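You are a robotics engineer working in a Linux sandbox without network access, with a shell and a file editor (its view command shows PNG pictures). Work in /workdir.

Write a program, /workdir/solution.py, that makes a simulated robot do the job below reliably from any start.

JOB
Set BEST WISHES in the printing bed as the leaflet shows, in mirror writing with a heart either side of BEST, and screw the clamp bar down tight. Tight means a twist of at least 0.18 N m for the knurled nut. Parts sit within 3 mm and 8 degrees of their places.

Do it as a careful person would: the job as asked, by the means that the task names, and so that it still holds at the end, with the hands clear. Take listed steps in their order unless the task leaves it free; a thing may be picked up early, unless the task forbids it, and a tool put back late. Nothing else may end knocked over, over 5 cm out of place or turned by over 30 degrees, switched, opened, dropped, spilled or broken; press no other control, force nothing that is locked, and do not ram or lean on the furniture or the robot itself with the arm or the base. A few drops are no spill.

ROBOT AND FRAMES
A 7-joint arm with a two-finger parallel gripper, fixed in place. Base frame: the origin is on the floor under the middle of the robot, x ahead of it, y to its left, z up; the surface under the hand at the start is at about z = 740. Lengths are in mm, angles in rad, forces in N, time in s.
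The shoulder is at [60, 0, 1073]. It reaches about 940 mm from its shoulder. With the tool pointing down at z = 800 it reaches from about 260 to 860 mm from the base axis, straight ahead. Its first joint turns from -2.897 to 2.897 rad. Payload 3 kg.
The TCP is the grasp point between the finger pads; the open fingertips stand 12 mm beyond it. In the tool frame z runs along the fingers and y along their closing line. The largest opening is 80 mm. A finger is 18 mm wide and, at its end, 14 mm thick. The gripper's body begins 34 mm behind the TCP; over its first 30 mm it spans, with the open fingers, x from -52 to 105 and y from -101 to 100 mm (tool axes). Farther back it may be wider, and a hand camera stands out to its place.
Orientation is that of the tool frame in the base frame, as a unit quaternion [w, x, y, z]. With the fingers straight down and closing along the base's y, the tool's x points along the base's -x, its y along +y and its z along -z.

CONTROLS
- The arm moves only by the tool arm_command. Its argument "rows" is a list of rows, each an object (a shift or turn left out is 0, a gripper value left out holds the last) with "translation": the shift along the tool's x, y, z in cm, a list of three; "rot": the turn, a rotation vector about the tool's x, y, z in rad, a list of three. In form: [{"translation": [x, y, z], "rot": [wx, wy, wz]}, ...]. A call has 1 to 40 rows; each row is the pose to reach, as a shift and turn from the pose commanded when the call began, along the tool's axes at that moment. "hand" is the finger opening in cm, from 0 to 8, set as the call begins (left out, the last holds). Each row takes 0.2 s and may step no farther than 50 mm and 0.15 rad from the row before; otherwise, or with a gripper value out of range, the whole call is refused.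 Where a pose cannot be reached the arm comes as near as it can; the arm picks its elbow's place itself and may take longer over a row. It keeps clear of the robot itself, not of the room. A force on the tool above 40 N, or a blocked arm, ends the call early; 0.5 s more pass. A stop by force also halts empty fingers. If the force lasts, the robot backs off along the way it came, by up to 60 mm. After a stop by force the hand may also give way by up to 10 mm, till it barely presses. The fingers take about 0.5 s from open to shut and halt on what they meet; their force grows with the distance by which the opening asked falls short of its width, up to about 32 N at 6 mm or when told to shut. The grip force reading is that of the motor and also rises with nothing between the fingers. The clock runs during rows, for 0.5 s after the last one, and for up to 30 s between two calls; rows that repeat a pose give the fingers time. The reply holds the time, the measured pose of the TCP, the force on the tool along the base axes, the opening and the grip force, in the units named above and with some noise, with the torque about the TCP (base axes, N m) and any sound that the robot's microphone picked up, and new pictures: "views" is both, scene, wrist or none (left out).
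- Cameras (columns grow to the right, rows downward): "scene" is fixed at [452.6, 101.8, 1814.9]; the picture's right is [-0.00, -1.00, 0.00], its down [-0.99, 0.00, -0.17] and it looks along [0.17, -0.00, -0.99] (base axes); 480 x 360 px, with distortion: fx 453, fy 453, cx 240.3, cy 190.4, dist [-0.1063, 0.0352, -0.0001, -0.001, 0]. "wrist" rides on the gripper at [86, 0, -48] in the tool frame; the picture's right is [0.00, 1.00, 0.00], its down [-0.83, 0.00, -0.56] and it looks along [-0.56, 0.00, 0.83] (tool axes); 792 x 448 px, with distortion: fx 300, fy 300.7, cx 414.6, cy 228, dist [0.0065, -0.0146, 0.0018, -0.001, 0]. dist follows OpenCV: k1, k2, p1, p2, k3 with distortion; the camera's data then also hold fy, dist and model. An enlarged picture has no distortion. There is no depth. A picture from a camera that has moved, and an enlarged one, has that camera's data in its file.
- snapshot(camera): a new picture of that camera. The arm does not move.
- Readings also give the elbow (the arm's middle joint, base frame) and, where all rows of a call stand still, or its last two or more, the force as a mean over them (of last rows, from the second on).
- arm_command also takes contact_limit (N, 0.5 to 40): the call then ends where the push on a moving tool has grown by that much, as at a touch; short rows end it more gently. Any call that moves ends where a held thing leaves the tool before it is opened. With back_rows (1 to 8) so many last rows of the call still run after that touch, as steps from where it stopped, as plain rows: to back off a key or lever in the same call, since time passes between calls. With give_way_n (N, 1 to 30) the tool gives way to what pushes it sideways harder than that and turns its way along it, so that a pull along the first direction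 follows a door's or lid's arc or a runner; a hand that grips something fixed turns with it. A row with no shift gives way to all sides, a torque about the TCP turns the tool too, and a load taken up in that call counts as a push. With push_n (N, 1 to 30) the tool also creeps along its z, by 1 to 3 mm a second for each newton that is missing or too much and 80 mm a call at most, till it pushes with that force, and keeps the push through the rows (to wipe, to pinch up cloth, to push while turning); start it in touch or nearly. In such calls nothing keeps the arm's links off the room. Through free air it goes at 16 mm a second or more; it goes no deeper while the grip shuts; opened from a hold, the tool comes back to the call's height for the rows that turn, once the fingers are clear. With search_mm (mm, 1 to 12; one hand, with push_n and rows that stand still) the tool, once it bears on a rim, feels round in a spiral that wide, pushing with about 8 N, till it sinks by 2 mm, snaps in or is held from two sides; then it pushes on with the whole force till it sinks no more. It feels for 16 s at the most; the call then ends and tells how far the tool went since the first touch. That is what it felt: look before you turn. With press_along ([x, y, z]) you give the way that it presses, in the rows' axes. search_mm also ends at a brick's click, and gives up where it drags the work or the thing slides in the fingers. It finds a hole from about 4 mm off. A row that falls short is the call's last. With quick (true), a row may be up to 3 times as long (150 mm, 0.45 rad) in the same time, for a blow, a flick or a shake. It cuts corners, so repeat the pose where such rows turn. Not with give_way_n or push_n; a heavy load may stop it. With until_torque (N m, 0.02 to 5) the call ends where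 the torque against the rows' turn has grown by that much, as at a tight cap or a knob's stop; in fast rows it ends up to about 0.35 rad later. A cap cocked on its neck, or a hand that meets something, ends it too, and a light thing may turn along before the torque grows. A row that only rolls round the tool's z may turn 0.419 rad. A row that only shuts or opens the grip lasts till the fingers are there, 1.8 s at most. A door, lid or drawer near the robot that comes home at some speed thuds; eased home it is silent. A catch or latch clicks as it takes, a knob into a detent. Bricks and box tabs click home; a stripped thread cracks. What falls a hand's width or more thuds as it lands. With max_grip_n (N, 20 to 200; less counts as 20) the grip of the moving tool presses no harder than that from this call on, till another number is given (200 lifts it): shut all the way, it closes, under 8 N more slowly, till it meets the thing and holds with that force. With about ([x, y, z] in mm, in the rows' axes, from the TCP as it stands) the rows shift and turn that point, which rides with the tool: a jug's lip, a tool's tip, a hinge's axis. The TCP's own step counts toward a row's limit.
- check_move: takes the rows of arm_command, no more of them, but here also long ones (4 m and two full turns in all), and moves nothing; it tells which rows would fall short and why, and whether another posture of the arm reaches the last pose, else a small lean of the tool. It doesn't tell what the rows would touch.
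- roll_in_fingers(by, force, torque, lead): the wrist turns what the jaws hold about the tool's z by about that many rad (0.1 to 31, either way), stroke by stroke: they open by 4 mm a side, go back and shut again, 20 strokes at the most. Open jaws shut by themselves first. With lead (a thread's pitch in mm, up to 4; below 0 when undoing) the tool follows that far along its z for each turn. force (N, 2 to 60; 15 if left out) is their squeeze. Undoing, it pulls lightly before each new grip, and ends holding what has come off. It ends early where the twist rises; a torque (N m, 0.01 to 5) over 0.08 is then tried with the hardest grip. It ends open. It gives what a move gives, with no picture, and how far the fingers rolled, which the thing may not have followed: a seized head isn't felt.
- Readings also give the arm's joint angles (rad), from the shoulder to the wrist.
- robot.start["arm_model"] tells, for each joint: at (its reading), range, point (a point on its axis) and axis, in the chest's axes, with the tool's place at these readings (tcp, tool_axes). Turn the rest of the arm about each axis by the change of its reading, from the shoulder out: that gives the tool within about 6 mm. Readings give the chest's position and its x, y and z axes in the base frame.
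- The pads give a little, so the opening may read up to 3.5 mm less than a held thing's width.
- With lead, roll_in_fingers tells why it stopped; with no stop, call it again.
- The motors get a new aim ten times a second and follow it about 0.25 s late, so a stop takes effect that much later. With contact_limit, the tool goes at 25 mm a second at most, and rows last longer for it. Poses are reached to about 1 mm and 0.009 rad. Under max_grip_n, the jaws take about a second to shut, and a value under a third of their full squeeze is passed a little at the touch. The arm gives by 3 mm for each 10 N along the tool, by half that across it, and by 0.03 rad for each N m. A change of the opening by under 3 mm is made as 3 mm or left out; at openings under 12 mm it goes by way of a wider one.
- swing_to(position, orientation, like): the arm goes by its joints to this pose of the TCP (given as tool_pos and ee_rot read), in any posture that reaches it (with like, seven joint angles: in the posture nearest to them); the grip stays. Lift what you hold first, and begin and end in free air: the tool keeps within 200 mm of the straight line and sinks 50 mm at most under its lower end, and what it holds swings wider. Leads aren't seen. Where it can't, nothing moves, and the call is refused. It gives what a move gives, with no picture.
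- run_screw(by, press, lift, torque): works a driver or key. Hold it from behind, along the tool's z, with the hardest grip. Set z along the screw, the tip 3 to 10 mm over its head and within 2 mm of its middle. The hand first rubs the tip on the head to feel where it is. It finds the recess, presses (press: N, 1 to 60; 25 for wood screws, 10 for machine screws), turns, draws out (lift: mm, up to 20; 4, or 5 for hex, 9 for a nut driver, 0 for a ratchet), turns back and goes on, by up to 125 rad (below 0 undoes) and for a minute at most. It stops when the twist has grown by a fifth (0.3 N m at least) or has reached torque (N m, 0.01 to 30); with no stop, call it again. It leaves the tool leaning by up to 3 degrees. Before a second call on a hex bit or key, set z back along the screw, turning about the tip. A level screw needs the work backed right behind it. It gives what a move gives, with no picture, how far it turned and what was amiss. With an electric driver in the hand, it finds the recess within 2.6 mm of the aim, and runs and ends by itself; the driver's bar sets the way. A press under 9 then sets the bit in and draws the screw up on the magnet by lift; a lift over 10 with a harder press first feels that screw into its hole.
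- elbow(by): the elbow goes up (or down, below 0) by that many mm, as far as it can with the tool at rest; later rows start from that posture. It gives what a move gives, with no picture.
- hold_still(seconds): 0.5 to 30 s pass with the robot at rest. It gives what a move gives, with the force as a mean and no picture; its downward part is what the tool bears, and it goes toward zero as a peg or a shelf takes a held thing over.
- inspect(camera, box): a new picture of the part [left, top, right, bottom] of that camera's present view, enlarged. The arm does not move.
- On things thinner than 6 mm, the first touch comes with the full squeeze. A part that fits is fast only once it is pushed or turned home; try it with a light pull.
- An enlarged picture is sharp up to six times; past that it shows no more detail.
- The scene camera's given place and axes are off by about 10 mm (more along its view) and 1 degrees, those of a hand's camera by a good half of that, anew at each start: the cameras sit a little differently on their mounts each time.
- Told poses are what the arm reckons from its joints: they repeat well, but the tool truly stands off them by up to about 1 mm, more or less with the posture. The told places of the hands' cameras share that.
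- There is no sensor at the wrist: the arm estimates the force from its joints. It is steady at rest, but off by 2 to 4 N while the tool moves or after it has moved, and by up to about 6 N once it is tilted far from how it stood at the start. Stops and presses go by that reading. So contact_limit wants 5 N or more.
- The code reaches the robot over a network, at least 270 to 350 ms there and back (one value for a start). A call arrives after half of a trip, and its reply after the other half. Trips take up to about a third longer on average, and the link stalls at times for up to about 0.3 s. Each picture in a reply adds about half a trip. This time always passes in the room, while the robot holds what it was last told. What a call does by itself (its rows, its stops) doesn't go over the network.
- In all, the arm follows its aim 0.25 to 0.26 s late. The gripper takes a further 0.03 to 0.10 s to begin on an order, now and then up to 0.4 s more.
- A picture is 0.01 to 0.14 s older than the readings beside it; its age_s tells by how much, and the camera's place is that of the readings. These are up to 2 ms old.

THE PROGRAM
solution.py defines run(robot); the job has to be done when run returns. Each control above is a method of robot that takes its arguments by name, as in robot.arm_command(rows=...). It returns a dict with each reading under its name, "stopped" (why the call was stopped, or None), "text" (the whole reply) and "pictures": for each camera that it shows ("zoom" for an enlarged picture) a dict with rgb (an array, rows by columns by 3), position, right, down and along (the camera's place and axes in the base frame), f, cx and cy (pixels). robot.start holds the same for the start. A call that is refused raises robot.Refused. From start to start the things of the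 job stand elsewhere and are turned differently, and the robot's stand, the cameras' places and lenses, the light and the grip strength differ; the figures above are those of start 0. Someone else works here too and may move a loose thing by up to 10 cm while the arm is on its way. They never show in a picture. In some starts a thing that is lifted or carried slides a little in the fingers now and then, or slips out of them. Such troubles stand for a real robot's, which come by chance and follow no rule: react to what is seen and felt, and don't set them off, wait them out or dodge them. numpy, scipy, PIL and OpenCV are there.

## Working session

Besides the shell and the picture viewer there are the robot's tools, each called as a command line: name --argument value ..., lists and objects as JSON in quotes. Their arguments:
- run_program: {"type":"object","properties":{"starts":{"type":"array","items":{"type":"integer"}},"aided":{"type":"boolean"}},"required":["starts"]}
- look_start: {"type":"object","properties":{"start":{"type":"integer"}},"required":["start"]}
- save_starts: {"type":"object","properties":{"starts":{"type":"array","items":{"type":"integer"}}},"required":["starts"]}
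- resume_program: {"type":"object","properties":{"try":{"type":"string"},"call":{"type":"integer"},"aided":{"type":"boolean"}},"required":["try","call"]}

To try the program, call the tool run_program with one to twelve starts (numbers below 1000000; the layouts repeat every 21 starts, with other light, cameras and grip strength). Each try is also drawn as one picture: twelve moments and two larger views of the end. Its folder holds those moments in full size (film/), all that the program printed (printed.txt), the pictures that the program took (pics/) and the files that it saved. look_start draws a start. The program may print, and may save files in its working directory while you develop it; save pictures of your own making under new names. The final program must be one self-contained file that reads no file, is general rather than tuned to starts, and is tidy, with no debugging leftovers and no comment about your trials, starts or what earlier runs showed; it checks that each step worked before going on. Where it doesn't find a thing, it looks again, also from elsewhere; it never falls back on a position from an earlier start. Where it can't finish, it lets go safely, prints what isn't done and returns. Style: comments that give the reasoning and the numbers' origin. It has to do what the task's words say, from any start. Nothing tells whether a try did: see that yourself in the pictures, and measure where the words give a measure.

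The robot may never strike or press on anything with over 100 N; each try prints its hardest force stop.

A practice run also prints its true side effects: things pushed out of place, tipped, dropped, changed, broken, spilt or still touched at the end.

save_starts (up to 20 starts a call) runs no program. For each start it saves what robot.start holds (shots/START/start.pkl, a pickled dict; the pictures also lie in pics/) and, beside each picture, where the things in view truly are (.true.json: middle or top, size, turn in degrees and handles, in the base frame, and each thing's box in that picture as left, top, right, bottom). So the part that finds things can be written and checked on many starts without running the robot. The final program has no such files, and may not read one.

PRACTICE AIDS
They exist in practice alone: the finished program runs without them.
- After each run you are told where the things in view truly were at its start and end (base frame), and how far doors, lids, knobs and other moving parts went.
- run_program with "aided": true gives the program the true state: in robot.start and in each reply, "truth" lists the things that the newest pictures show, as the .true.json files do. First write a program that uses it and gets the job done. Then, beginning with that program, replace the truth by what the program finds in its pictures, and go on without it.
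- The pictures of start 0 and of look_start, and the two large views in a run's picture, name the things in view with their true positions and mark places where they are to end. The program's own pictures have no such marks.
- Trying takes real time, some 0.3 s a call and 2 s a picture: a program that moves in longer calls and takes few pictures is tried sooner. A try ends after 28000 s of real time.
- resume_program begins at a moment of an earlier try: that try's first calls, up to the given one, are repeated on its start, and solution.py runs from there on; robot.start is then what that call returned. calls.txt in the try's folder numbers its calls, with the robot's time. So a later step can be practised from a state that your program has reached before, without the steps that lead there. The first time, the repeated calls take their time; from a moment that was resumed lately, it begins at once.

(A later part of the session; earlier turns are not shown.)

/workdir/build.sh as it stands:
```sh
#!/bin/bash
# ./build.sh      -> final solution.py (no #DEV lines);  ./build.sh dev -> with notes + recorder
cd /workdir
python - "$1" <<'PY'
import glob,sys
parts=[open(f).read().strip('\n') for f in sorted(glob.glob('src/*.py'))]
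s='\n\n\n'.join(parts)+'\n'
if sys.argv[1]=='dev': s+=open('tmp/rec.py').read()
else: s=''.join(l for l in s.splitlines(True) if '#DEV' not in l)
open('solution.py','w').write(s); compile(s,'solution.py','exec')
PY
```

```bash
cd /workdir && cat src/a_geom.py src/b_parts.py src/d_arm.py
```

```text
import collections
import copy
import functools
import heapq
import itertools
import math

import cv2
import numpy as np
from scipy.optimize import least_squares
from scipy.spatial.transform import Rotation

# ---------------------------------------------------------------------------
# Poses: 4 x 4 matrices, mm and rad, in the base frame unless named otherwise.
# ---------------------------------------------------------------------------

X, Y, Z = np.eye(3)


def turn(vector):
    """Rotation matrix of a rotation vector."""
    return cv2.Rodrigues(np.asarray(vector, float))[0]


def turn_vector(matrix):
    return Rotation.from_matrix(matrix[:3, :3]).as_rotvec()


def pose(place=(0, 0, 0), axes=None):
    out = np.eye(4)
    out[:3, 3] = place
    if axes is not None:
        out[:3, :3] = axes
    return out


def inverse(frame):
    return pose(-frame[:3, :3].T @ frame[:3, 3], frame[:3, :3].T)


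def carry(frame, points):
    """Points given in a frame, as seen from outside it."""
    return np.asarray(points, float) @ frame[:3, :3].T + frame[:3, 3]


def shifted(frame, by):
    return pose(frame[:3, 3] + by, frame[:3, :3])


def nudged(frame, step):
    """The frame shifted by step[:3] and turned about its own origin by step[3:]."""
    return pose(frame[:3, 3] + step[:3], turn(step[3:]) @ frame[:3, :3])


def difference(a, b):
    """The step by which b has to be nudged to become a."""
    return np.r_[(a - b)[:3, 3], turn_vector(a[:3, :3] @ b[:3, :3].T)]


def apart(a, b):
    """Distance and angle between two poses."""
    cosine = (np.trace(a[:3, :3].T @ b[:3, :3]) - 1) / 2
    return np.linalg.norm(a[:3, 3] - b[:3, 3]), math.acos(np.clip(cosine, -1, 1))


def unit(vectors):
    vectors = np.asarray(vectors, float)
    return vectors / np.maximum(np.linalg.norm(vectors, axis=-1, keepdims=True), 1e-12)


def heading(vector):
    return math.atan2(vector[1], vector[0])


def level(angle):
    return np.array([math.cos(angle), math.sin(angle), 0.0])


def wrap(angle):
    return (angle + math.pi) % (2 * math.pi) - math.pi


def grid(*axes):
    """All combinations of the values, a row each."""
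    return np.stack(np.meshgrid(*axes, indexing="ij"), axis=-1).reshape(-1, len(axes)).astype(float)


def squared(matrix):
    """The rotation nearest to a matrix of rounded axes."""
    u, _, vt = np.linalg.svd(matrix)
    return u @ vt


def upright(place, angle):
    return pose(place, turn(Z * angle))


def span(low, high, step):
    """Evenly spread values from low to high, both included, at most step apart."""
    return np.linspace(low, high, max(2, math.ceil((high - low) / step) + 1))


# ---------------------------------------------------------------------------
# Shapes: unions of convex prisms.
# ---------------------------------------------------------------------------

PLAIN, LIGHT, DARK = 0, 1, -1       # a prism's shade, where it is known beside its neighbours


def box(xs, ys, zs, shade=PLAIN):
    return [(xs[0], ys[0]), (xs[1], ys[0]), (xs[1], ys[1]), (xs[0], ys[1])], *zs, 2, shade


def disc(x, radius, zs, shade=PLAIN, sides=24):
    angles = np.arange(sides) * 2 * math.pi / sides
    return np.c_[x + radius * np.cos(angles), radius * np.sin(angles)], *zs, 2, shade


def ridge(middle, width, zs, chamfer, ends, axis, shade):
    """A bar along x (axis 0) or y (axis 1) with both upper edges chamfered."""
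    w, (low, top) = width / 2, zs
    section = np.array([(-w, low), (w, low), (w, top - chamfer), (w - chamfer, top),
                        (chamfer - w, top), (-w, top - chamfer)]) + (middle, 0)
    return (section if axis == 0 else section[:, ::-1]), *ends, axis, shade


class Shape:
    """A rigid thing, for drawing its edges, casting rays at it and keeping clear of it.
    A prism is (corners of its section, low end, high end, axis, shade); the section's two
    coordinates are those that follow the axis in the round x, y, z."""

    def __init__(self, prisms):
        sides = max(len(outline) for outline, *_ in prisms) + 2
        self.planes = np.zeros((len(prisms), sides, 4), np.float32)
        self.planes[:, :, 3] = -1e6          # padding: a plane that holds everything
        self.shades = np.array([prism[4] for prism in prisms])
        edges = []
        for index, (outline, low, high, axis, _) in enumerate(prisms):
            count, spokes = len(outline), outline - np.mean(outline, axis=0)
            outline = np.asarray(outline)[np.argsort(np.arctan2(spokes[:, 1], spokes[:, 0]))]
            ends = [np.roll(np.c_[np.full(count, h), outline], axis, axis=1) for h in (low, high)]
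            along = np.eye(3)[axis]
            normals = unit(np.cross(np.roll(ends[0], -1, axis=0) - ends[0], along))
            self.planes[index, :count] = np.c_[normals, -np.sum(normals * ends[0], axis=1)]
            self.planes[index, count:count + 2] = [[*-along, low], [*along, -high]]
            for i in range(count):
                j = (i + 1) % count
                edges += [(ends[0][i], ends[0][j], normals[i], -along),
                          (ends[1][i], ends[1][j], normals[i], along),
                          (ends[0][i], ends[1][i], normals[i - 1], normals[i])]
        self.edges = np.array(edges, float)
        self.corners = np.unique(self.edges[:, 0], axis=0)
        self.middle = (self.corners.min(axis=0) + self.corners.max(axis=0)) / 2
        self.radius = np.linalg.norm(self.corners - self.middle, axis=1).max()

    def along_edges(self, chosen, spacing):
        a, b = self.edges[chosen, 0], self.edges[chosen, 1]
        counts = np.maximum(np.linalg.norm(b - a, axis=1) // spacing, 1).astype(int)
        edge = np.repeat(np.arange(len(a)), counts)
        share = (np.arange(len(edge)) - (np.cumsum(counts) - counts)[edge] + 0.5) / counts[edge]
        return a[edge] + share[:, None] * (b - a)[edge], unit(b - a)[edge]

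    def wire(self):
        """Points on all edges, closer together than a finger is thick, at most one in 3 mm."""
        points = np.vstack([self.corners, self.along_edges(slice(None), 5)[0]])
        return points[np.unique(np.round(points / 3), axis=0, return_index=True)[1]]

    def cast(self, eye, targets):
        """Along rays from eye (0) through targets (1): where the first prism is met, and which."""
        normals = self.planes[..., :3].transpose(1, 0, 2)
        rate = normals @ (targets - eye).T.astype(np.float32)
        rate[np.abs(rate) < 1e-9] = 1e-9
        at = -(normals @ eye + self.planes[..., 3].T).astype(np.float32)[..., None] / rate
        enter = np.where(rate < 0, at, -np.inf).max(axis=0)
        leave = np.where(rate > 0, at, np.inf).min(axis=0)
        enter[(enter >= leave) | (leave < 0)] = np.inf
        first = enter.min(axis=0)
        return first, np.where(np.isfinite(first), enter.argmin(axis=0), -1)

    def distance(self, points):
        """Distance of points from the shape (a little short near corners), below 0 inside."""
        planes = self.planes.transpose(1, 0, 2)
        reach = planes[..., :3] @ points.T.astype(np.float32) + planes[..., 3:]
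        return reach.max(axis=0).min(axis=0)

    def outline(self, eye, spacing):
        """Points and directions of the edges that show from eye, and how the shade steps across
        them. Creases within a dark prism don't show."""
        a, _, one, other = self.edges.transpose(1, 0, 2)
        faces = np.sum((eye - a) * one, axis=1) > 0, np.sum((eye - a) * other, axis=1) > 0
        sharp = np.sum(one * other, axis=1) < 0.8
        points, along = self.along_edges((faces[0] != faces[1]) | (faces[0] & sharp), spacing)
        across = 0.2 * unit(np.cross(along, points - eye))
        depth, hit = self.cast(eye, np.vstack([points, points + across, points - across]))
        count = len(points)
        seen = depth[:count] > 1 - 0.3 / np.linalg.norm(points - eye, axis=1)
        left, right = np.where(hit < 0, PLAIN, self.shades[hit])[count:].reshape(2, count)
        keep = seen & ((left != DARK) | (right != DARK))
        step = (left - right) // 2 * (left * right < 0)
        return points[keep], along[keep], step[keep]
# ---------------------------------------------------------------------------
# The things of the job. Sizes come from fitting these shapes to enlarged pictures. Each frame
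# has its origin in the middle of the underside, with z up.
# ---------------------------------------------------------------------------

# The bed: x runs along the rows, to the right as seen from the robot; y points away from it.
PLATE, PITCH, ROW, STUD, SPACER_TOP, STUD_TOP = 8.0, 19.62, 32.65, 89.45, 17.7, 31.0
BED = Shape(
    [box((-110, 110), (-54, 54), (1, PLATE - 0.1), LIGHT)]
    + [ridge(side * y, 5.8, (PLATE - 0.1, 17.9), 1.9, (-62.2, 62.2), 0, DARK)
       for side in (-1, 1) for y in (16.1, 49.2)]
    + [ridge(k * PITCH, 2.3, (PLATE - 0.1, 16.8), 0.8, ends, 1, DARK)
       for ends in ((-49.2, -16.1), (16.1, 49.2)) for k in range(-3, 4)]
    + [disc(side * STUD, radius, zs, LIGHT, 12) for side in (-1, 1)
       for radius, zs in ((9.1, (PLATE - 0.1, SPACER_TOP)), (3, (SPACER_TOP, STUD_TOP)))])

# A block: a long foot and a body whose top bears the glyph, 2 mm proud and upright along y.
FOOT_TOP, BODY_TOP, GLYPH_TOP = 9.8, 30.0, 32.0
BLOCK = Shape([box((-8, 8), (-13, 13), (0, FOOT_TOP)), box((-8, 8), (-9, 9), (FOOT_TOP, BODY_TOP))])

WHOLE_BLOCK = Shape([box((-8.4, 8.4), (-13.4, 13.4), (0, FOOT_TOP + 0.4)),
                     box((-8.4, 8.4), (-9.4, 9.4), (0, GLYPH_TOP))])

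# Outlines of the glyphs as one reads them, in 0.1 mm; "/" begins a hole. N, O and R are spares.
# Both broad sides of a letter's block bear it again in print, readable and smaller.
GLYPHS = {
    "heart": "0,-61 -9,-46 -50,-6 -63,12 -64,30 -58,46 -43,58 -28,60 -12,55 0,42 12,55 28,60 "
             "43,58 58,46 64,30 63,12 50,-6 9,-46",
    "B": "-60,68 -60,-68 20,-68 42,-62 55,-48 60,-30 53,-7 33,3 47,14 53,32 47,54 33,65 12,68 / "
         "-31,47 10,47 23,40 23,22 10,13 -31,13 / -31,-9 14,-9 30,-19 30,-37 14,-47 -31,-47",
    "E": "-56,68 -56,-68 56,-68 56,-46 -26,-46 -26,-11 47,-11 47,12 -26,12 -26,46 52,46 52,68",
    "H": "-59,68 -59,-68 -29,-68 -29,-11 29,-11 29,-68 59,-68 59,68 29,68 29,13 -29,13 -29,68",
    "I": "-14,68 -14,-68 14,-68 14,68",
    "S": "-22,68 -38,61 -50,46 -52,30 -47,11 -38,1 -21,-7 19,-17 27,-24 26,-37 12,-46 -12,-46 "
         "-23,-40 -30,-27 -57,-30 -52,-46 -38,-61 -18,-69 15,-69 41,-60 52,-48 57,-34 56,-17 "
         "48,-1 30,10 -14,21 -23,29 -21,41 -5,47 16,44 26,31 52,35 48,51 34,64 17,69",
    "T": "-58,68 -58,46 -14,46 -14,-68 14,-68 14,46 58,46 58,68",
    "W": "-65,68 -41,-68 -14,-68 0,24 15,-68 42,-68 65,68 43,68 29,-28 12,68 -12,68 -29,-28 -43,68",
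    "N": "-58,68 -58,-68 -32,-68 -32,33 25,-68 58,-68 58,68 32,68 32,-32 -26,68",
    "O": "-14,69 -36,61 -55,43 -66,12 -66,-12 -57,-41 -40,-59 -14,-69 14,-69 40,-59 57,-41 "
         "66,-12 66,12 55,43 36,61 14,69 / -7,46 7,46 25,38 37,14 37,-14 25,-37 7,-46 -7,-46 "
         "-25,-37 -37,-14 -37,14 -25,38",
    "R": "-63,68 -63,-68 -33,-68 -33,-16 -2,-16 30,-68 63,-68 26,-11 46,0 56,16 56,41 42,61 "
         "18,68 / -33,46 10,46 26,34 26,18 12,5 -33,5",
}
PRINT_MIDDLE, PRINT_WIDE = 20.3, 0.72
PRINT_HIGH = np.array([0.52 if name == "W" else 0.72 for name in GLYPHS])

NUT = Shape([disc(0, 8.2, (0, 4), LIGHT), disc(0, 13.1, (4, 14), LIGHT),
             disc(0, 3.3, (13, 14.02), DARK, 12)])

BAR = Shape([box((-106, 106), (-22, 22), (0, 5)), box((-49.5, 49.5), (-5.65, 5.65), (5, 17))]
            + [disc(side * STUD, 3.6, (4, 5.02), DARK, 12) for side in (-1, 1)])

# The cutting mat, with its origin on its top, and the leaflet that leans back from its far edge.
MAT_HALF, MAT_THICK = np.array([430.0, 170.0]), 8.0
MAT = Shape([box((-MAT_HALF[0], MAT_HALF[0]), (-MAT_HALF[1], MAT_HALF[1]), (-MAT_THICK, 0))])
LEAFLET_HALF, LEAFLET_DEEP, LEAFLET_HIGH = 210.5, 151.0, 262.0
LEAFLET = Shape([([(0, 0), (LEAFLET_DEEP, 0), (LEAFLET_DEEP, LEAFLET_HIGH)],
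                  -LEAFLET_HALF, LEAFLET_HALF, 0, PLAIN)])
LEAFLET_ON_MAT = pose((0, 176.5, -MAT_THICK))
MAT_TOP = 740.0 + MAT_THICK         # the task gives the table's height

SHAPES = {"bed": BED, "bar": BAR, "nut": NUT}
HALF_TURN = pose(axes=turn(Z * math.pi))


class Part:
    """A loose thing. A block's name is its glyph, or None while that hasn't been read.
    Its seat is None until it is home in the bed."""

    def __init__(self, name, frame):
        self.name, self.frame, self.seat = name, frame, None
        self.shape, self.solid = SHAPES.get(name, BLOCK), SHAPES.get(name, WHOLE_BLOCK)

    @property
    def middle(self):
        return carry(self.frame, self.shape.middle)

    @property
    def corners(self):
        return carry(self.frame, self.solid.corners)


NOMINAL_CAMERA = pose((86, 0, -48), squared(np.array([(0, 1, 0), (-0.83, 0, -0.56), (-0.56, 0, 0.83)]).T))


def hand_shape(gap, camera):
    """The gripper in the tool's frame, after the task's figures and side views of it. The camera
    is a 22 mm cube behind its lens, whose pose in that frame differs from start to start."""
    prisms = []
    for side in (-1, 1):
        inner = gap / 2
        prisms.append(box((-9, 9), (side * inner, side * (inner + 14)), (-8, 12)))
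        root = np.array([(0, -8), (14, -8), (26, -24), (26, -36), (0, -36)]) + (inner, 0)
        prisms.append((root * (side, 1), -10.5, 10.5, 0, PLAIN))
    prisms.append(([(-34, -19), (-34, 19), (-100, 33), (-100, -33)], -103, 103, 1, PLAIN))
    prisms.append(box((-53, -28), (-17, 17), (-100, -49)))
    cube = carry(camera, [(0, 13, -1), (0, -13, -1), (0, -13, -25)])
    prisms.append(([*cube[:, [2, 0]], (-120, 35), (-100, 25)], camera[1, 3] - 14, camera[1, 3] + 14, 1, PLAIN))
    prisms += [disc(0, 55, (-260, -100), sides=8), disc(0, 90, (-170, -115), sides=12)]
    return Shape(prisms)
# ---------------------------------------------------------------------------
# The arm: its kinematics, and moves given as poses in the base frame.
# ---------------------------------------------------------------------------

DOWN = np.diag([-1.0, 1.0, -1.0])   # fingers down, camera on the side of the robot
JOINT_MARGIN = 0.07                 # rad kept from the end of each joint's range
LEAST_BEND = 0.74                   # the elbow is stretched at 0.47; this keeps 7 mm of reach


class Setback(Exception):
    """A step didn't work; it can be tried again after a new look."""


class Chain:
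    """The arm's joints after robot.start["arm_model"], for many postures at once."""

    def __init__(self, start):
        model = start["arm_model"]
        chest = pose(start["chest position"], np.array(start["chest axes"]).T)
        self.at = np.array(model["at"])
        self.low, self.high = np.array(model["range"]).T + [[JOINT_MARGIN], [-JOINT_MARGIN]]
        self.low[3] = LEAST_BEND
        self.points = carry(chest, model["point"])
        self.axes = unit(model["axis"]) @ chest[:3, :3].T
        self.tool = chest @ pose(model["tcp"], squared(np.array(model["tool_axes"]).T))
        self.cross = np.cross(np.eye(3), self.axes[:, None])

    def forward(self, joints):
        """The tool's poses, and a point on each joint's axis with that axis."""
        angle = (np.atleast_2d(joints) - self.at)[..., None, None]
        links = np.tile(np.eye(4), (len(angle), 7, 1, 1))
        links[..., :3, :3] += (np.sin(angle) * self.cross
                               + (1 - np.cos(angle)) * (self.cross @ self.cross))
        links[..., :3, 3] = self.points - np.einsum("njab,jb->nja", links[..., :3, :3], self.points)
        for j in range(1, 7):
            links[:, j] = links[:, j - 1] @ links[:, j]
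        points = np.einsum("njab,jb->nja", links[..., :3, :3], self.points) + links[..., :3, 3]
        axes = np.einsum("njab,jb->nja", links[..., :3, :3], self.axes)
        return links[:, 6] @ self.tool, points, axes

    def step(self, joints, goals, wish):
        """One least-squares step toward the goals, with the spare freedom spent on wish.
        Also gives the error before the step: 300 mm count as much as 1 rad."""
        tools, points, axes = self.forward(joints)
        twist = Rotation.from_matrix(goals[:, :3, :3] @ tools[:, :3, :3].transpose(0, 2, 1))
        error = np.c_[(goals - tools)[:, :3, 3] / 300, twist.as_rotvec()]
        rates = np.concatenate([np.cross(axes, tools[:, None, :3, 3] - points) / 300, axes], axis=2)
        solver = rates @ np.linalg.inv(rates.transpose(0, 2, 1) @ rates + 1e-4 * np.eye(6))
        move = wish + np.einsum("njk,nk->nj", solver, error - np.einsum("njk,nj->nk", rates, wish))
        move /= np.maximum(np.abs(move).max(axis=1, keepdims=True) / 0.4, 1)
        return joints + move, np.linalg.norm(error, axis=1)

    def solve(self, goals):
        """Postures with the elbow up for these poses, and how strained each is (inf: none)."""
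        goals = np.asarray(goals)
        joints = np.tile([0, 0.6, 0, 1.8, 0, 0.8, 0.0], (len(goals), 1))
        joints[:, 0] = np.arctan2(goals[:, 1, 3], goals[:, 0, 3] - self.points[0, 0])
        rest = self.forward(joints)[0][:, :3, :3].transpose(0, 2, 1) @ goals[:, :3, :3]
        roll = np.arctan2(rest[:, 1, 0] - rest[:, 0, 1], rest[:, 0, 0] + rest[:, 1, 1])
        middle = (self.low[6] + self.high[6]) / 2
        joints[:, 6] = wrap(roll - middle) + middle
        for count in range(30):
            wish = 0.5 * (np.maximum(self.low + 0.25 - joints, 0)
                          - np.maximum(joints - self.high + 0.25, 0))
            wish[:, 2] -= 0.25 * joints[:, 2]
            joints, error = self.step(joints, goals, wish * (count < 24))
            joints = np.clip(joints, self.low, self.high)
        room = np.minimum(joints - self.low, self.high - joints)
        strain = np.maximum(0.3 - room, 0).sum(axis=1) * 3 + 0.3 * np.abs(joints[:, 2])
        return joints, np.where(error < 0.003, strain, np.inf)

    def follow(self, joints, path):
        """The postures along a path of close poses, moving the joints least as the robot does;
        None if a joint would run out of its range."""
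        joints, out = np.array([joints], float), []
        low = np.minimum(self.low - 0.04, joints[0] - 0.02)
        high = np.maximum(self.high + 0.04, joints[0] + 0.02)
        for goal in path:
            for _ in range(3):
                joints, error = self.step(joints, goal[None], 0 * joints)
            if error[0] > 0.005 or (joints < low).any() or (joints > high).any():
                return None
            out.append(joints[0])
        return np.array(out)


def between(a, b, reach=45.0, angle=0.135):
    """Poses on the straight way from a to b (b included), at most this far apart; a row may
    step 50 mm and 0.15 rad."""
    twist = turn_vector(b[:3, :3] @ a[:3, :3].T)
    way = np.r_[b[:3, 3] - a[:3, 3], twist]
    count = max(1, math.ceil(np.linalg.norm(way[:3]) / reach),
                math.ceil(np.linalg.norm(twist) / angle))
    return [nudged(a, way * k / count) for k in range(1, count + 1)]


def through(poses, **pace):
    return [p for a, b in zip(poses, poses[1:]) for p in between(a, b, **pace)]


class Arm:
    """Sends poses as rows. Rows count from the commanded pose, which the robot doesn't tell
    and which its sticking joints miss by up to 1 mm, so a Kalman filter keeps track of it."""

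    SCATTER = np.diag([0.5 ** 2] * 3 + [0.004 ** 2] * 3)

    def __init__(self, robot):
        self.robot = robot
        self.chain = Chain(robot.start)
        self.read(robot.start)
        self.aim, self.doubt = self.tool, self.SCATTER

    def read(self, reply):
        self.reply = reply
        w, x, y, z = reply["ee_rot"]
        self.tool = pose(reply["tool_pos"], Rotation.from_quat([x, y, z, w]).as_matrix())
        self.joints = np.array(reply["joint angles"])
        self.gap = reply["finger_gap"]
        return reply

    def restart(self, reply):
        """After a stop or one of the robot's own motions, the command is the measured pose."""
        self.read(reply)
        self.aim, self.doubt = self.tool, self.SCATTER
        return reply

    def run(self, path, **options):
        """Goes through poses that are a row apart. Gives the reason of a stop, or None."""
        path = list(path)
        while path:
            # A call has 40 rows at most, and its turns have to stay under half a circle.
            count = 1
            while count < min(len(path), 40) and apart(self.aim, path[count])[1] < 2.8:
                count += 1
            part, path = path[:count], path[count:]
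            steps = [inverse(self.aim) @ goal for goal in part]
            rows = [{"translation": (step[:3, 3] / 10).tolist(), "rot": turn_vector(step).tolist()}
                    for step in steps]
            reply = self.read(self.robot.arm_command(rows=rows, **options))
            if reply["stopped"] or apart(self.tool, part[-1])[0] > 8:
                self.restart(reply)
                return reply["stopped"] or "the arm fell short"
            self.track(part[-1], touching="contact_limit" in options)
        return None

    def track(self, goal, touching):
        spread = np.eye(6)
        spread[:3, 3:] = np.cross(goal[:3, 3] - self.aim[:3, 3], np.eye(3))
        self.aim = goal
        self.doubt = spread @ self.doubt @ spread.T + 0.01 * self.SCATTER
        if not touching:
            gain = self.doubt @ np.linalg.inv(self.doubt + self.SCATTER)
            miss = np.r_[(self.tool - goal)[:3, 3], turn_vector(self.tool[:3, :3] @ goal[:3, :3].T)]
            self.aim = nudged(goal, gain @ miss)
            self.doubt = self.doubt - gain @ self.doubt
```

```bash
cd /workdir && cat src/e_world.py && cat tmp/rec.py tmp/rep.py tmp/sub.py
```

```text
# ---------------------------------------------------------------------------
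# What is known of the table, and recognising things on it.
# ---------------------------------------------------------------------------

def ratios(colours):
    """Logs of green over red and of green over blue."""
    logs = np.log(colours)
    return logs[..., 1] - logs[..., 0], logs[..., 1] - logs[..., 2]


def green(over_red, over_blue):
    """The mat's colour in any light: its logs are 0.30 to 0.46 and 0.13 to 0.28."""
    return (over_red > 0.18) & (over_blue > 0.07)


def blobs(mask, least):
    """The masks of the patches that are at least so many cells wide, the largest first."""
    solid = cv2.morphologyEx(mask.astype(np.uint8), cv2.MORPH_OPEN, np.ones((least, least)))
    _, labels, stats, _ = cv2.connectedComponentsWithStats(solid)
    return [labels == k + 1 for k in np.argsort(-stats[1:, cv2.CC_STAT_AREA])]


def colour_map(views, cells, test):
    """Which cells of a level grid pass a test of their colour in any of the views."""
    passed = np.zeros(cells.shape[:2], bool)
    for view in views:
        shown = view.shows(cells.reshape(-1, 3)).reshape(passed.shape)
        passed |= shown & test(*ratios(view.pick(view.project(cells))))
    return passed


def level_grid(xs, ys, height):
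    return grid(xs, ys, [height]).reshape(len(xs), len(ys), 3)


def rectangle(points):
    """Frame (x along its length, y away from the robot) and sides of the box round points."""
    middle, sides, angle = cv2.minAreaRect(points[:, :2].astype(np.float32))
    angle = math.radians(angle if sides[0] > sides[1] else angle + 90)
    frame = upright([*middle, points[0, 2]], angle)
    return (frame if frame[:2, 1] @ middle > 0 else frame @ HALF_TURN), sorted(sides)[::-1]


def find_mat(views, step=5):
    """The largest green patch within reach, on a grid of that step: its frame and sides, or None."""
    cells = level_grid(np.arange(-300, 1200, step), np.arange(-1100, 1100, step), MAT_TOP)
    patches = blobs(colour_map(views, cells, green), 15 // step)
    return rectangle(cells[patches[0]]) if patches and patches[0].sum() * step ** 2 > 150 ** 2 else None


def all_attitudes(shape):
    """Rotations about 15 degrees apart, without those that a shape's symmetry repeats."""
    heights = np.linspace(1, -1, 170)
    poles = [turn(Z * 2.39996 * k) @ turn(Y * math.acos(h)) for k, h in enumerate(heights)]
    spins = [0] if shape is NUT else np.arange(12) * math.pi / 12
    return [pole @ turn(Z * spin) for pole in poles for spin in spins]


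def centred(shape, middle, axes):
    return pose(middle - axes @ shape.middle, axes)


def distinct(found, count):
    """The first poses of a search that differ in more than their spin by half a turn."""
    kept = []
    for _, frame in found:
        if all(min(apart(frame, other)[1], apart(frame @ HALF_TURN, other)[1]) > 0.35
               for other in kept):
            kept.append(frame)
            if len(kept) == count:
                break
    return kept


def judge(views, shape, frame, trust=0.0):
    """How well the pictures show that shape at that pose, and the part it would be. A block is
    named if no other glyph comes near, and turned round if its glyph agrees better that way by
    more than the share trust."""
    score = support(views, shape, frame)
    if shape is not BLOCK:
        return score, Part(next(name for name in SHAPES if SHAPES[name] is shape), frame)
    errors, (top, sides) = misprint(views, frame)
    best, second = np.argsort(errors.min(axis=1))[:2]
    error = errors[best].min()
    read = (top > 60 or sides > 90) and errors[second].min() > 1.25 * error + 0.004
    turned = errors[best, 0] > (1 + trust) * errors[best, 1] + trust / 100
    part = Part(list(GLYPHS)[best] if read else None, frame @ HALF_TURN if turned else frame)
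    part.dbg = score, error, errors[second].min(), errors[best].max() - error, top, sides  #DEV
    return score - 3 * error, part


class World:
    """The mat, the leaflet, the loose parts and, as outlines, whatever else lies about."""

    def __init__(self, mat=None):
        self.mat, self.parts, self.cloth, self.strangers = mat, [], [], []

    @property
    def leaflet(self):
        return self.mat @ LEAFLET_ON_MAT

    @property
    def seated(self):
        return [part for part in self.parts if part.seat]

    def named(self, name):
        return [part for part in self.parts if part.name == name and not part.seat]

    def small_ones(self):
        """The middles of the blocks and nuts."""
        return [part.middle for part in self.parts if part.shape in (BLOCK, NUT)]

    def floor(self, points, margin=0.0):
        """Height of the mat or the table under points; margin widens the mat."""
        inside = (abs(carry(inverse(self.mat), points)[..., :2]) < MAT_HALF + margin).all(axis=-1)
        return np.where(inside, MAT_TOP, MAT_TOP - MAT_THICK)

    def covers(self, *but):
        return [(LEAFLET, self.leaflet)] + [(p.solid, p.frame) for p in self.parts if p not in but]

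    def obstacles(self, *but):
        """Points on everything that stands on the table. The cloth counts as 40 mm high, and a
        thing that wasn't recognised as a cube that would hold a block."""
        points = [carry(part.frame, part.solid.wire) for part in self.parts if part not in but]
        points += [place + grid(*[(-18, -6, 6, 18)] * 3) for place in self.strangers]
        points += [patch[::3] + Z * 27 for patch in self.cloth]
        return np.vstack([carry(self.mat, MAT.wire[MAT.wire[:, 2] > -1]), *points])

    def from_walls(self, points):
        """How far the points keep from the leaflet, and from the wall that it leans on, less the
        3 mm by which their place may be off."""
        points = carry(inverse(self.leaflet), points)
        return min(LEAFLET.distance(points).min(), LEAFLET_DEEP - points[:, 1].max()) - 3

    def shift(self, part, frame):
        """Notes a part's new pose; what sits in the bed goes along with it."""
        if part.shape is BED:
            for rider in self.seated:
                rider.frame = frame @ inverse(part.frame) @ rider.frame
        part.frame = frame

    # --- finding the large things ---

    def map_cloth(self, views):
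        """The folded shirt beside the mat: green or teal patches off the mat."""
        cells = carry(self.mat, level_grid(np.arange(-750, 750, 5), np.arange(-420, 330, 5), 5))
        teal = colour_map(views, cells, lambda red, blue: (red > 0.08) & (blue > -0.2))
        off = self.floor(cells, margin=15) < MAT_TOP
        self.cloth = [cells[patch] for patch in blobs(teal & off, 3) if patch.sum() > 60]

    def find_bed(self, view):
        """The bed anywhere on or beside the mat, with its y away from the robot."""
        view, found = view.but([(LEAFLET, self.leaflet)]), []
        for x in (-330, -110, 110, 330):
            frames = [self.mat @ upright((x, -40, 0), a) for a in span(-1.55, 1.55, 0.07)]
            found += search(view, BED, frames, 170, 2.5, -Z)[:1]
        return max(found, key=lambda entry: entry[0])

    def find_bar(self, views):
        """Where the largest blue patch lies, and along which way; or None."""
        cells = carry(self.mat, level_grid(np.arange(-650, 650, 4), np.arange(-480, 330, 4), 3))
        views = [view.but([(LEAFLET, self.leaflet)]) for view in views]
        patches = blobs(colour_map(views, cells, lambda red, blue: (red > 0.25) & (blue < -0.25)), 3)
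        return rectangle(cells[patches[0]])[0] if patches and patches[0].sum() > 150 else None

    # --- finding the small things ---

    def beyond_known(self, view):
        """The view without the edges of known things. Of the flat ones only the edges are left
        out, as something may lie on them. Edges amid green are shadows on the mat."""
        mask = np.zeros(view.image.shape[:2], np.uint8)

        def fill(points):
            if (carry(inverse(view.camera), points)[:, 2] > 5).all():
                hull = cv2.convexHull(view.project(points).astype(np.int32))
                cv2.fillConvexPoly(mask, hull, 1)

        over_red, over_blue = ratios(view.blurred(0))
        wood = cv2.dilate(np.uint8(over_blue - over_red > 0.3), np.ones((13, 13)))
        for shape, frame in [(MAT, self.mat)] + self.covers():
            if shape in (MAT, BED, BAR):    # the bed is grey: where wood shows, a block hides it
                for column, row in visible_edges(view, shape, frame, 1.0)[1].astype(int):
                    mask[row, column] |= shape is not BED or not wood[row, column]
            elif shape is LEAFLET:
                fill(carry(frame, (shape.corners[:, None] + grid((-4, 4), (-4, 4), [0])).reshape(-1, 3)))
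            else:
                fill(carry(frame, shape.corners))
        for patch in self.cloth:
            rim = patch[cv2.convexHull(patch[:, :2].astype(np.float32), returnPoints=False)[:, 0]]
            fill((rim[:, None] + grid((-15, 15), (-15, 15), (-13, 25))).reshape(-1, 3))
        coarse = view.rays()[::4, ::4]
        far = view.eye + 3 * (coarse.reshape(-1, 3) - view.eye)
        hand = ~view.shows(far, border=-9).reshape(coarse.shape[:2])
        mask |= cv2.dilate(cv2.resize(hand.astype(np.uint8), mask.shape[::-1]), np.ones((15, 15)))
        width = int(4 * view.scale(view.on_level(np.array(mask.shape[::-1]) / 2, MAT_TOP))) | 1
        bare = cv2.erode(green(over_red, over_blue).astype(np.uint8), np.ones((7, 7)))
        view = view.but(self.covers())
        view.heeded = np.float32(1 - (cv2.dilate(mask, np.ones((width, width))) | bare))
        return view

    def unexplained(self, view):
        """Places where the view shows something unknown, on the table round the mat."""
        places = spots(self.beyond_known(view), MAT_TOP + 15)
        x, y, _ = carry(inverse(self.mat), places).T
        return places[(abs(x) < 600) & (y > -380) & (y < 300)]

    def refit(self, views, shape, frame, reach):
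        """The fit near a pose. One picture tells little of the distance, so a part that lies flat
        on the mat or the table within the errors of a fit is held to that, and any other to about
        the height and the tilt that it had."""
        up = np.round(frame[2, :3])
        tilt = np.cross(frame[:3, :3] @ up, Z)
        flat = centred(shape, carry(frame, shape.middle), turn(tilt) @ frame[:3, :3])
        drop = carry(flat, shape.corners)[:, 2].min() - self.floor(carry(flat, shape.middle))
        if abs(up).sum() == 1 and np.linalg.norm(tilt) * shape.radius < 2.2 and abs(drop) < 4.5:
            return fit(views, shape, shifted(flat, -drop * Z), reach, loose((9, 9, 0.15), (0.003, 0.003, 0.3)))
        return fit(views, shape, frame, reach, loose((5, 5, 0.7), 0.05))

    def standing_at(self, view, place):
        """The best guess at a block or nut that stands near the place: (score, part)."""
        view, guesses = view.but(self.covers()), []
        for shape, angles, count in ((BLOCK, np.arange(24) * math.pi / 24, 2), (NUT, [0], 1)):
            height = self.floor(place) + shape.middle[2]
            middle = view.on_level(view.project(place), height)
            found = search(view, shape, [centred(shape, middle, turn(Z * a)) for a in angles], 14, 1.0, -Z)
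            for frame in distinct(found, count):
                frame[2, 3] = self.floor(frame[:3, 3])
                guesses.append(judge([view], shape, self.refit([view], shape, frame, 2)))
        return max(guesses, key=lambda guess: guess[0])

    def lying_at(self, views, place):
        """The best guess at a block or nut near the place, in any attitude: (score, part). Each
        view in turn gives attitudes and a line of sight, the one before it the place on that line."""
        outside = spill([self.beyond_known(view) for view in views], place)
        views, guesses = [view.but(self.covers()) for view in views], []
        for (shape, count), k in itertools.product(((BLOCK, 12), (NUT, 3)), range(len(views))):
            frames = [centred(shape, place, axes) for axes in all_attitudes(shape)]
            for frame in distinct(search(views[k], shape, frames, 20, 1.1), count):
                if len(views) > 1:
                    line = unit(carry(frame, shape.middle) - views[k].eye)
                    frames = [shifted(frame, line * mm) for mm in span(-40, 25, 2.5)]
                    frame = search(views[k - 1], shape, frames, 1, 1.1)[0][1]
                guesses.append(judge(views, shape, fit(views, shape, frame, 4, loose(9, 0.3))))
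        part = max(guesses, key=lambda guess: guess[0] - 0.5 * outside(guess[1]))[1]
        return judge(views, part.shape, self.refit(views, part.shape, part.frame, 2))


np.set_printoptions(precision=1, suppress=True, linewidth=200)
_LOG = []
def note(*a):
    _LOG.append(" ".join(map(str, a)))
_run = run
def run(robot):
    import pickle, time, traceback, builtins
    calls = []
    def strip(r):
        r = dict(r); r["pictures"] = {k: {a: b for a, b in p.items() if a != "rgb"} for k, p in (r.get("pictures") or {}).items()}
        return r
    class Rec:
        Refused = robot.Refused
        start = robot.start
        def __getattr__(self, name):
            def call(**kw):
                try:
                    r = getattr(robot, name)(**kw)
                except robot.Refused as e:
                    calls.append((name, kw, str(e))); raise
                calls.append((name, kw, strip(r))); return r
            return call
    def both(*a):
        note("##", "call", len(calls), *a); builtins.print(*a)
    globals()["print"] = both
    t = time.process_time()
    try:
        _run(Rec())
    except Exception:
        both(traceback.format_exc())
    both("cpu %.0f calls %d" % (time.process_time() - t, len(calls)))
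    pickle.dump((strip(robot.start), calls), open("replies.pkl", "wb"))
    open("log.txt", "w").write("\n".join(_LOG) + "\n")
# offline replay of a dev try with the solution.py of that try; hook(job,call) lets me stop at a call
import pickle,sys,os,json,glob,time
import numpy as np, cv2
class Stop(BaseException): pass
def replay(folder,upto,quiet=True):
    """returns (namespace, job, last view) just when call number upto+1 would be made"""
    d=glob.glob(f'/workdir/runs/{folder}')[0]; start,calls=pickle.load(open(d+'/replies.pkl','rb'))
    F=files(folder)
    def fill(r,n):
        for k,p in r['pictures'].items(): p['rgb']=cv2.imread(F[n] if n else f'{d}/pics/000_{k}.png')[:,:,::-1].copy()
        return r
    class R:
        class Refused(Exception): pass
        n=0
        def __getattr__(s,name):
            def call(**kw):
                if s.n>=upto: raise Stop
                nm,k,r=calls[s.n]; s.n+=1
                assert nm==name,(s.n,nm,name)
                if isinstance(r,str): raise s.Refused(r)
                return fill(r,s.n)
            return call
    r=R(); r.start=fill(start,0)
    ns={}; exec(open(d+'/solution.py').read(),ns); job=ns['Job'](r)
    if not quiet: ns['note']=print
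    try: job.work()
    except Stop: pass
    return ns,job
def calls(folder): return pickle.load(open(glob.glob(f'/workdir/runs/{folder}')[0]+'/replies.pkl','rb'))[1]
def files(folder):
    d=glob.glob(f'/workdir/runs/{folder}')[0]
    fs=sorted((f for f in glob.glob(d+'/pics/*.png') if '/000_' not in f),key=lambda f:int(os.path.basename(f).split('_')[0]))
    return dict(zip([i+1 for i,c in enumerate(calls(folder)) if not isinstance(c[2],str) and c[2]['pictures']],fs))
def show(folder,ns,cols=2,sc=.8):
    F=files(folder); ims=[]
    for n in ns:
        im=cv2.resize(cv2.imread(F[n]),None,fx=sc,fy=sc,interpolation=cv2.INTER_AREA); cv2.putText(im,str(n),(4,16),0,.6,(0,255,255),2); ims.append(im)
    h=max(i.shape[0] for i in ims); w=max(i.shape[1] for i in ims)
    ims=[cv2.copyMakeBorder(i,0,h-i.shape[0],0,w-i.shape[1],0) for i in ims]
    while len(ims)%cols: ims.append(ims[0]*0)
    cv2.imwrite('/workdir/tmp/a.png',np.vstack([np.hstack(ims[i:i+cols]) for i in range(0,len(ims),cols)]))
if __name__=='__main__': show(sys.argv[1],list(map(int,sys.argv[4:])),int(sys.argv[2]),float(sys.argv[3]))
def sub(p,*pairs):
    p='/workdir/src/'+p; s=open(p).read()
    for a,b in pairs:
        if isinstance(a,tuple):
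            i=s.index(a[0]); j=s.index(a[1],i) if a[1] else len(s); s=s[:i]+b+s[j:]; continue
        assert s.count(a)==1,(p,a,s.count(a))
        s=s.replace(a,b)
    open(p,'w').write(s)
```

```bash
cd /workdir && ./build.sh dev && echo ok
```

```text
ok
```

run_program --starts '[1,0]'

```text
start 1: the program ran to its end; ended at 1726 s after 729 calls; force stops 0; side effects: none; picture: runs/014_start1/film.png
truly, at the start (base frame, mm): printing bed middle [701.0, 47.0, 763.0], turned -89.0 degrees; heart block middle [690.0, -132.0, 764.0], turned -121.0 degrees; letter b block middle [644.0, 309.0, 764.0], turned -90.0 degrees; letter e block middle [725.0, 282.0, 764.0], turned 70.0 degrees; letter s block middle [511.0, -166.0, 764.0], turned 72.0 degrees; letter t block middle [765.0, -252.0, 764.0], turned -171.0 degrees; heart block middle [666.0, 236.0, 764.0], turned -171.0 degrees; letter w block middle [568.0, -232.0, 764.0], turned 136.0 degrees; letter i block middle [625.0, 416.0, 764.0], turned 159.0 degrees; letter s block middle [744.0, -107.0, 764.0], turned 23.0 degrees; letter h block middle [664.0, -202.0, 764.0], turned 24.0 degrees; letter e block middle [785.0, 187.0, 764.0], turned -164.0 degrees; letter s block middle [585.0, 125.0, 764.0], turned -47.0 degrees; clamp bar middle [498.0, 209.0, 756.0], turned 85.0 degrees; knurled nut middle [677.0, 405.0, 755.0], turned -148.0 degrees; knurled nut middle [808.0, -190.0, 755.0], turned -63.0 degrees
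truly, at the end (base frame, mm): printing bed middle [700.0, 47.0, 763.0], turned -90.0 degrees; heart block middle [732.0, 96.0, 772.0], turned -90.0 degrees; letter b block middle [732.0, 18.0, 772.0], turned -90.0 degrees; letter e block middle [733.0, 37.0, 772.0], turned -90.0 degrees; letter s block middle [733.0, 57.0, 772.0], turned -90.0 degrees; letter t block middle [732.0, 76.0, 772.0], turned -90.0 degrees; heart block middle [732.0, -1.0, 772.0], turned -90.0 degrees; letter w block middle [668.0, -1.0, 772.0], turned -90.0 degrees; letter i block middle [668.0, 17.0, 772.0], turned 90.0 degrees; letter s block middle [667.0, 95.0, 772.0], turned -90.0 degrees; letter h block middle [667.0, 56.0, 772.0], turned 90.0 degrees; letter e block middle [667.0, 76.0, 772.0], turned -90.0 degrees; letter s block middle [667.0, 38.0, 772.0], turned -90.0 degrees; clamp bar middle [701.0, 47.0, 774.0], turned 90.0 degrees; knurled nut middle [700.0, -42.0, 777.0], turned 64.0 degrees; knurled nut middle [700.0, 136.0, 778.0], turned 118.0 degrees
Setback: the nut doesn't draw tight
Setback: no nut can be found
Setback: no nut can be found
Setback: no nut can be found
Setback: no nut can be found
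Setback: no nut can be found
Setback: no nut can be found
Setback: no nut can be found
Setback: no nut can be found
Setback: no nut can be found
Setback: no nut can be found
Setback: no nut can be found
Setback: no nut can be found
Setback: no nut can be found
Setback: no nut can be found
Setback: no nut can be found
Not done: nut
cpu 116 calls 729

start 0: the program ran to its end; ended at 528 s after 251 calls; force stops 0; side effects: none; picture: runs/014_start0/film.png
truly, at the start (base frame, mm): printing bed middle [776.0, 98.0, 763.0], turned -88.0 degrees; heart block middle [806.0, -90.0, 764.0], turned 126.0 degrees; letter b block middle [659.0, 373.0, 764.0], turned -144.0 degrees; letter e block middle [662.0, 219.0, 764.0], turned -52.0 degrees; letter s block middle [587.0, 131.0, 764.0], turned -144.0 degrees; letter t block middle [848.0, -248.0, 764.0], turned 21.0 degrees; heart block middle [786.0, 263.0, 764.0], turned 145.0 degrees; letter w block middle [647.0, 124.0, 764.0], turned 59.0 degrees; letter i block middle [855.0, 353.0, 764.0], turned 42.0 degrees; letter s block middle [817.0, -42.0, 764.0], turned -81.0 degrees; letter h block middle [763.0, -269.0, 764.0], turned -110.0 degrees; letter e block middle [724.0, 291.0, 764.0], turned 150.0 degrees; letter s block middle [607.0, 55.0, 764.0], turned -70.0 degrees; clamp bar middle [503.0, 280.0, 754.0], turned -70.0 degrees; knurled nut middle [745.0, 468.0, 755.0], turned 46.0 degrees; knurled nut middle [825.0, -140.0, 755.0], turned 35.0 degrees
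truly, at the end (base frame, mm): printing bed middle [776.0, 98.0, 763.0], turned -88.0 degrees; heart block middle [806.0, -90.0, 764.0], turned 126.0 degrees; letter b block middle [659.0, 373.0, 764.0], turned -144.0 degrees; letter e block middle [662.0, 219.0, 764.0], turned -52.0 degrees; letter s block middle [587.0, 131.0, 764.0], turned -144.0 degrees; letter t block middle [848.0, -248.0, 764.0], turned 21.0 degrees; heart block middle [786.0, 263.0, 764.0], turned 145.0 degrees; letter w block middle [647.0, 124.0, 764.0], turned 59.0 degrees; letter i block middle [855.0, 353.0, 764.0], turned 42.0 degrees; letter s block middle [817.0, -42.0, 764.0], turned -81.0 degrees; letter h block middle [763.0, -269.0, 764.0], turned -110.0 degrees; letter e block middle [724.0, 291.0, 764.0], turned 150.0 degrees; letter s block middle [607.0, 55.0, 764.0], turned -70.0 degrees; clamp bar middle [503.0, 280.0, 754.0], turned -70.0 degrees; knurled nut middle [745.0, 468.0, 755.0], turned 46.0 degrees; knurled nut middle [825.0, -140.0, 755.0], turned 35.0 degrees
Setback: the printing bed is nowhere to be seen
Setback: the printing bed can't be found
Setback: the printing bed can't be found
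Setback: the printing bed can't be found
Setback: the printing bed can't be found
Setback: the printing bed can't be found
Setback: the printing bed can't be found
Setback: the printing bed can't be found
Setback: the printing bed can't be found
Setback: the printing bed can't be found
Setback: the printing bed can't be found
Setback: the printing bed can't be found
Setback: the printing bed can't be found
Setback: the printing bed can't be found
Setback: the printing bed can't be found
Setback: the printing bed can't be found
Not done: heart, B, E, S, T, heart, W, I, S, H, E, S, bar, nut, nut
cpu 55 calls 251
```

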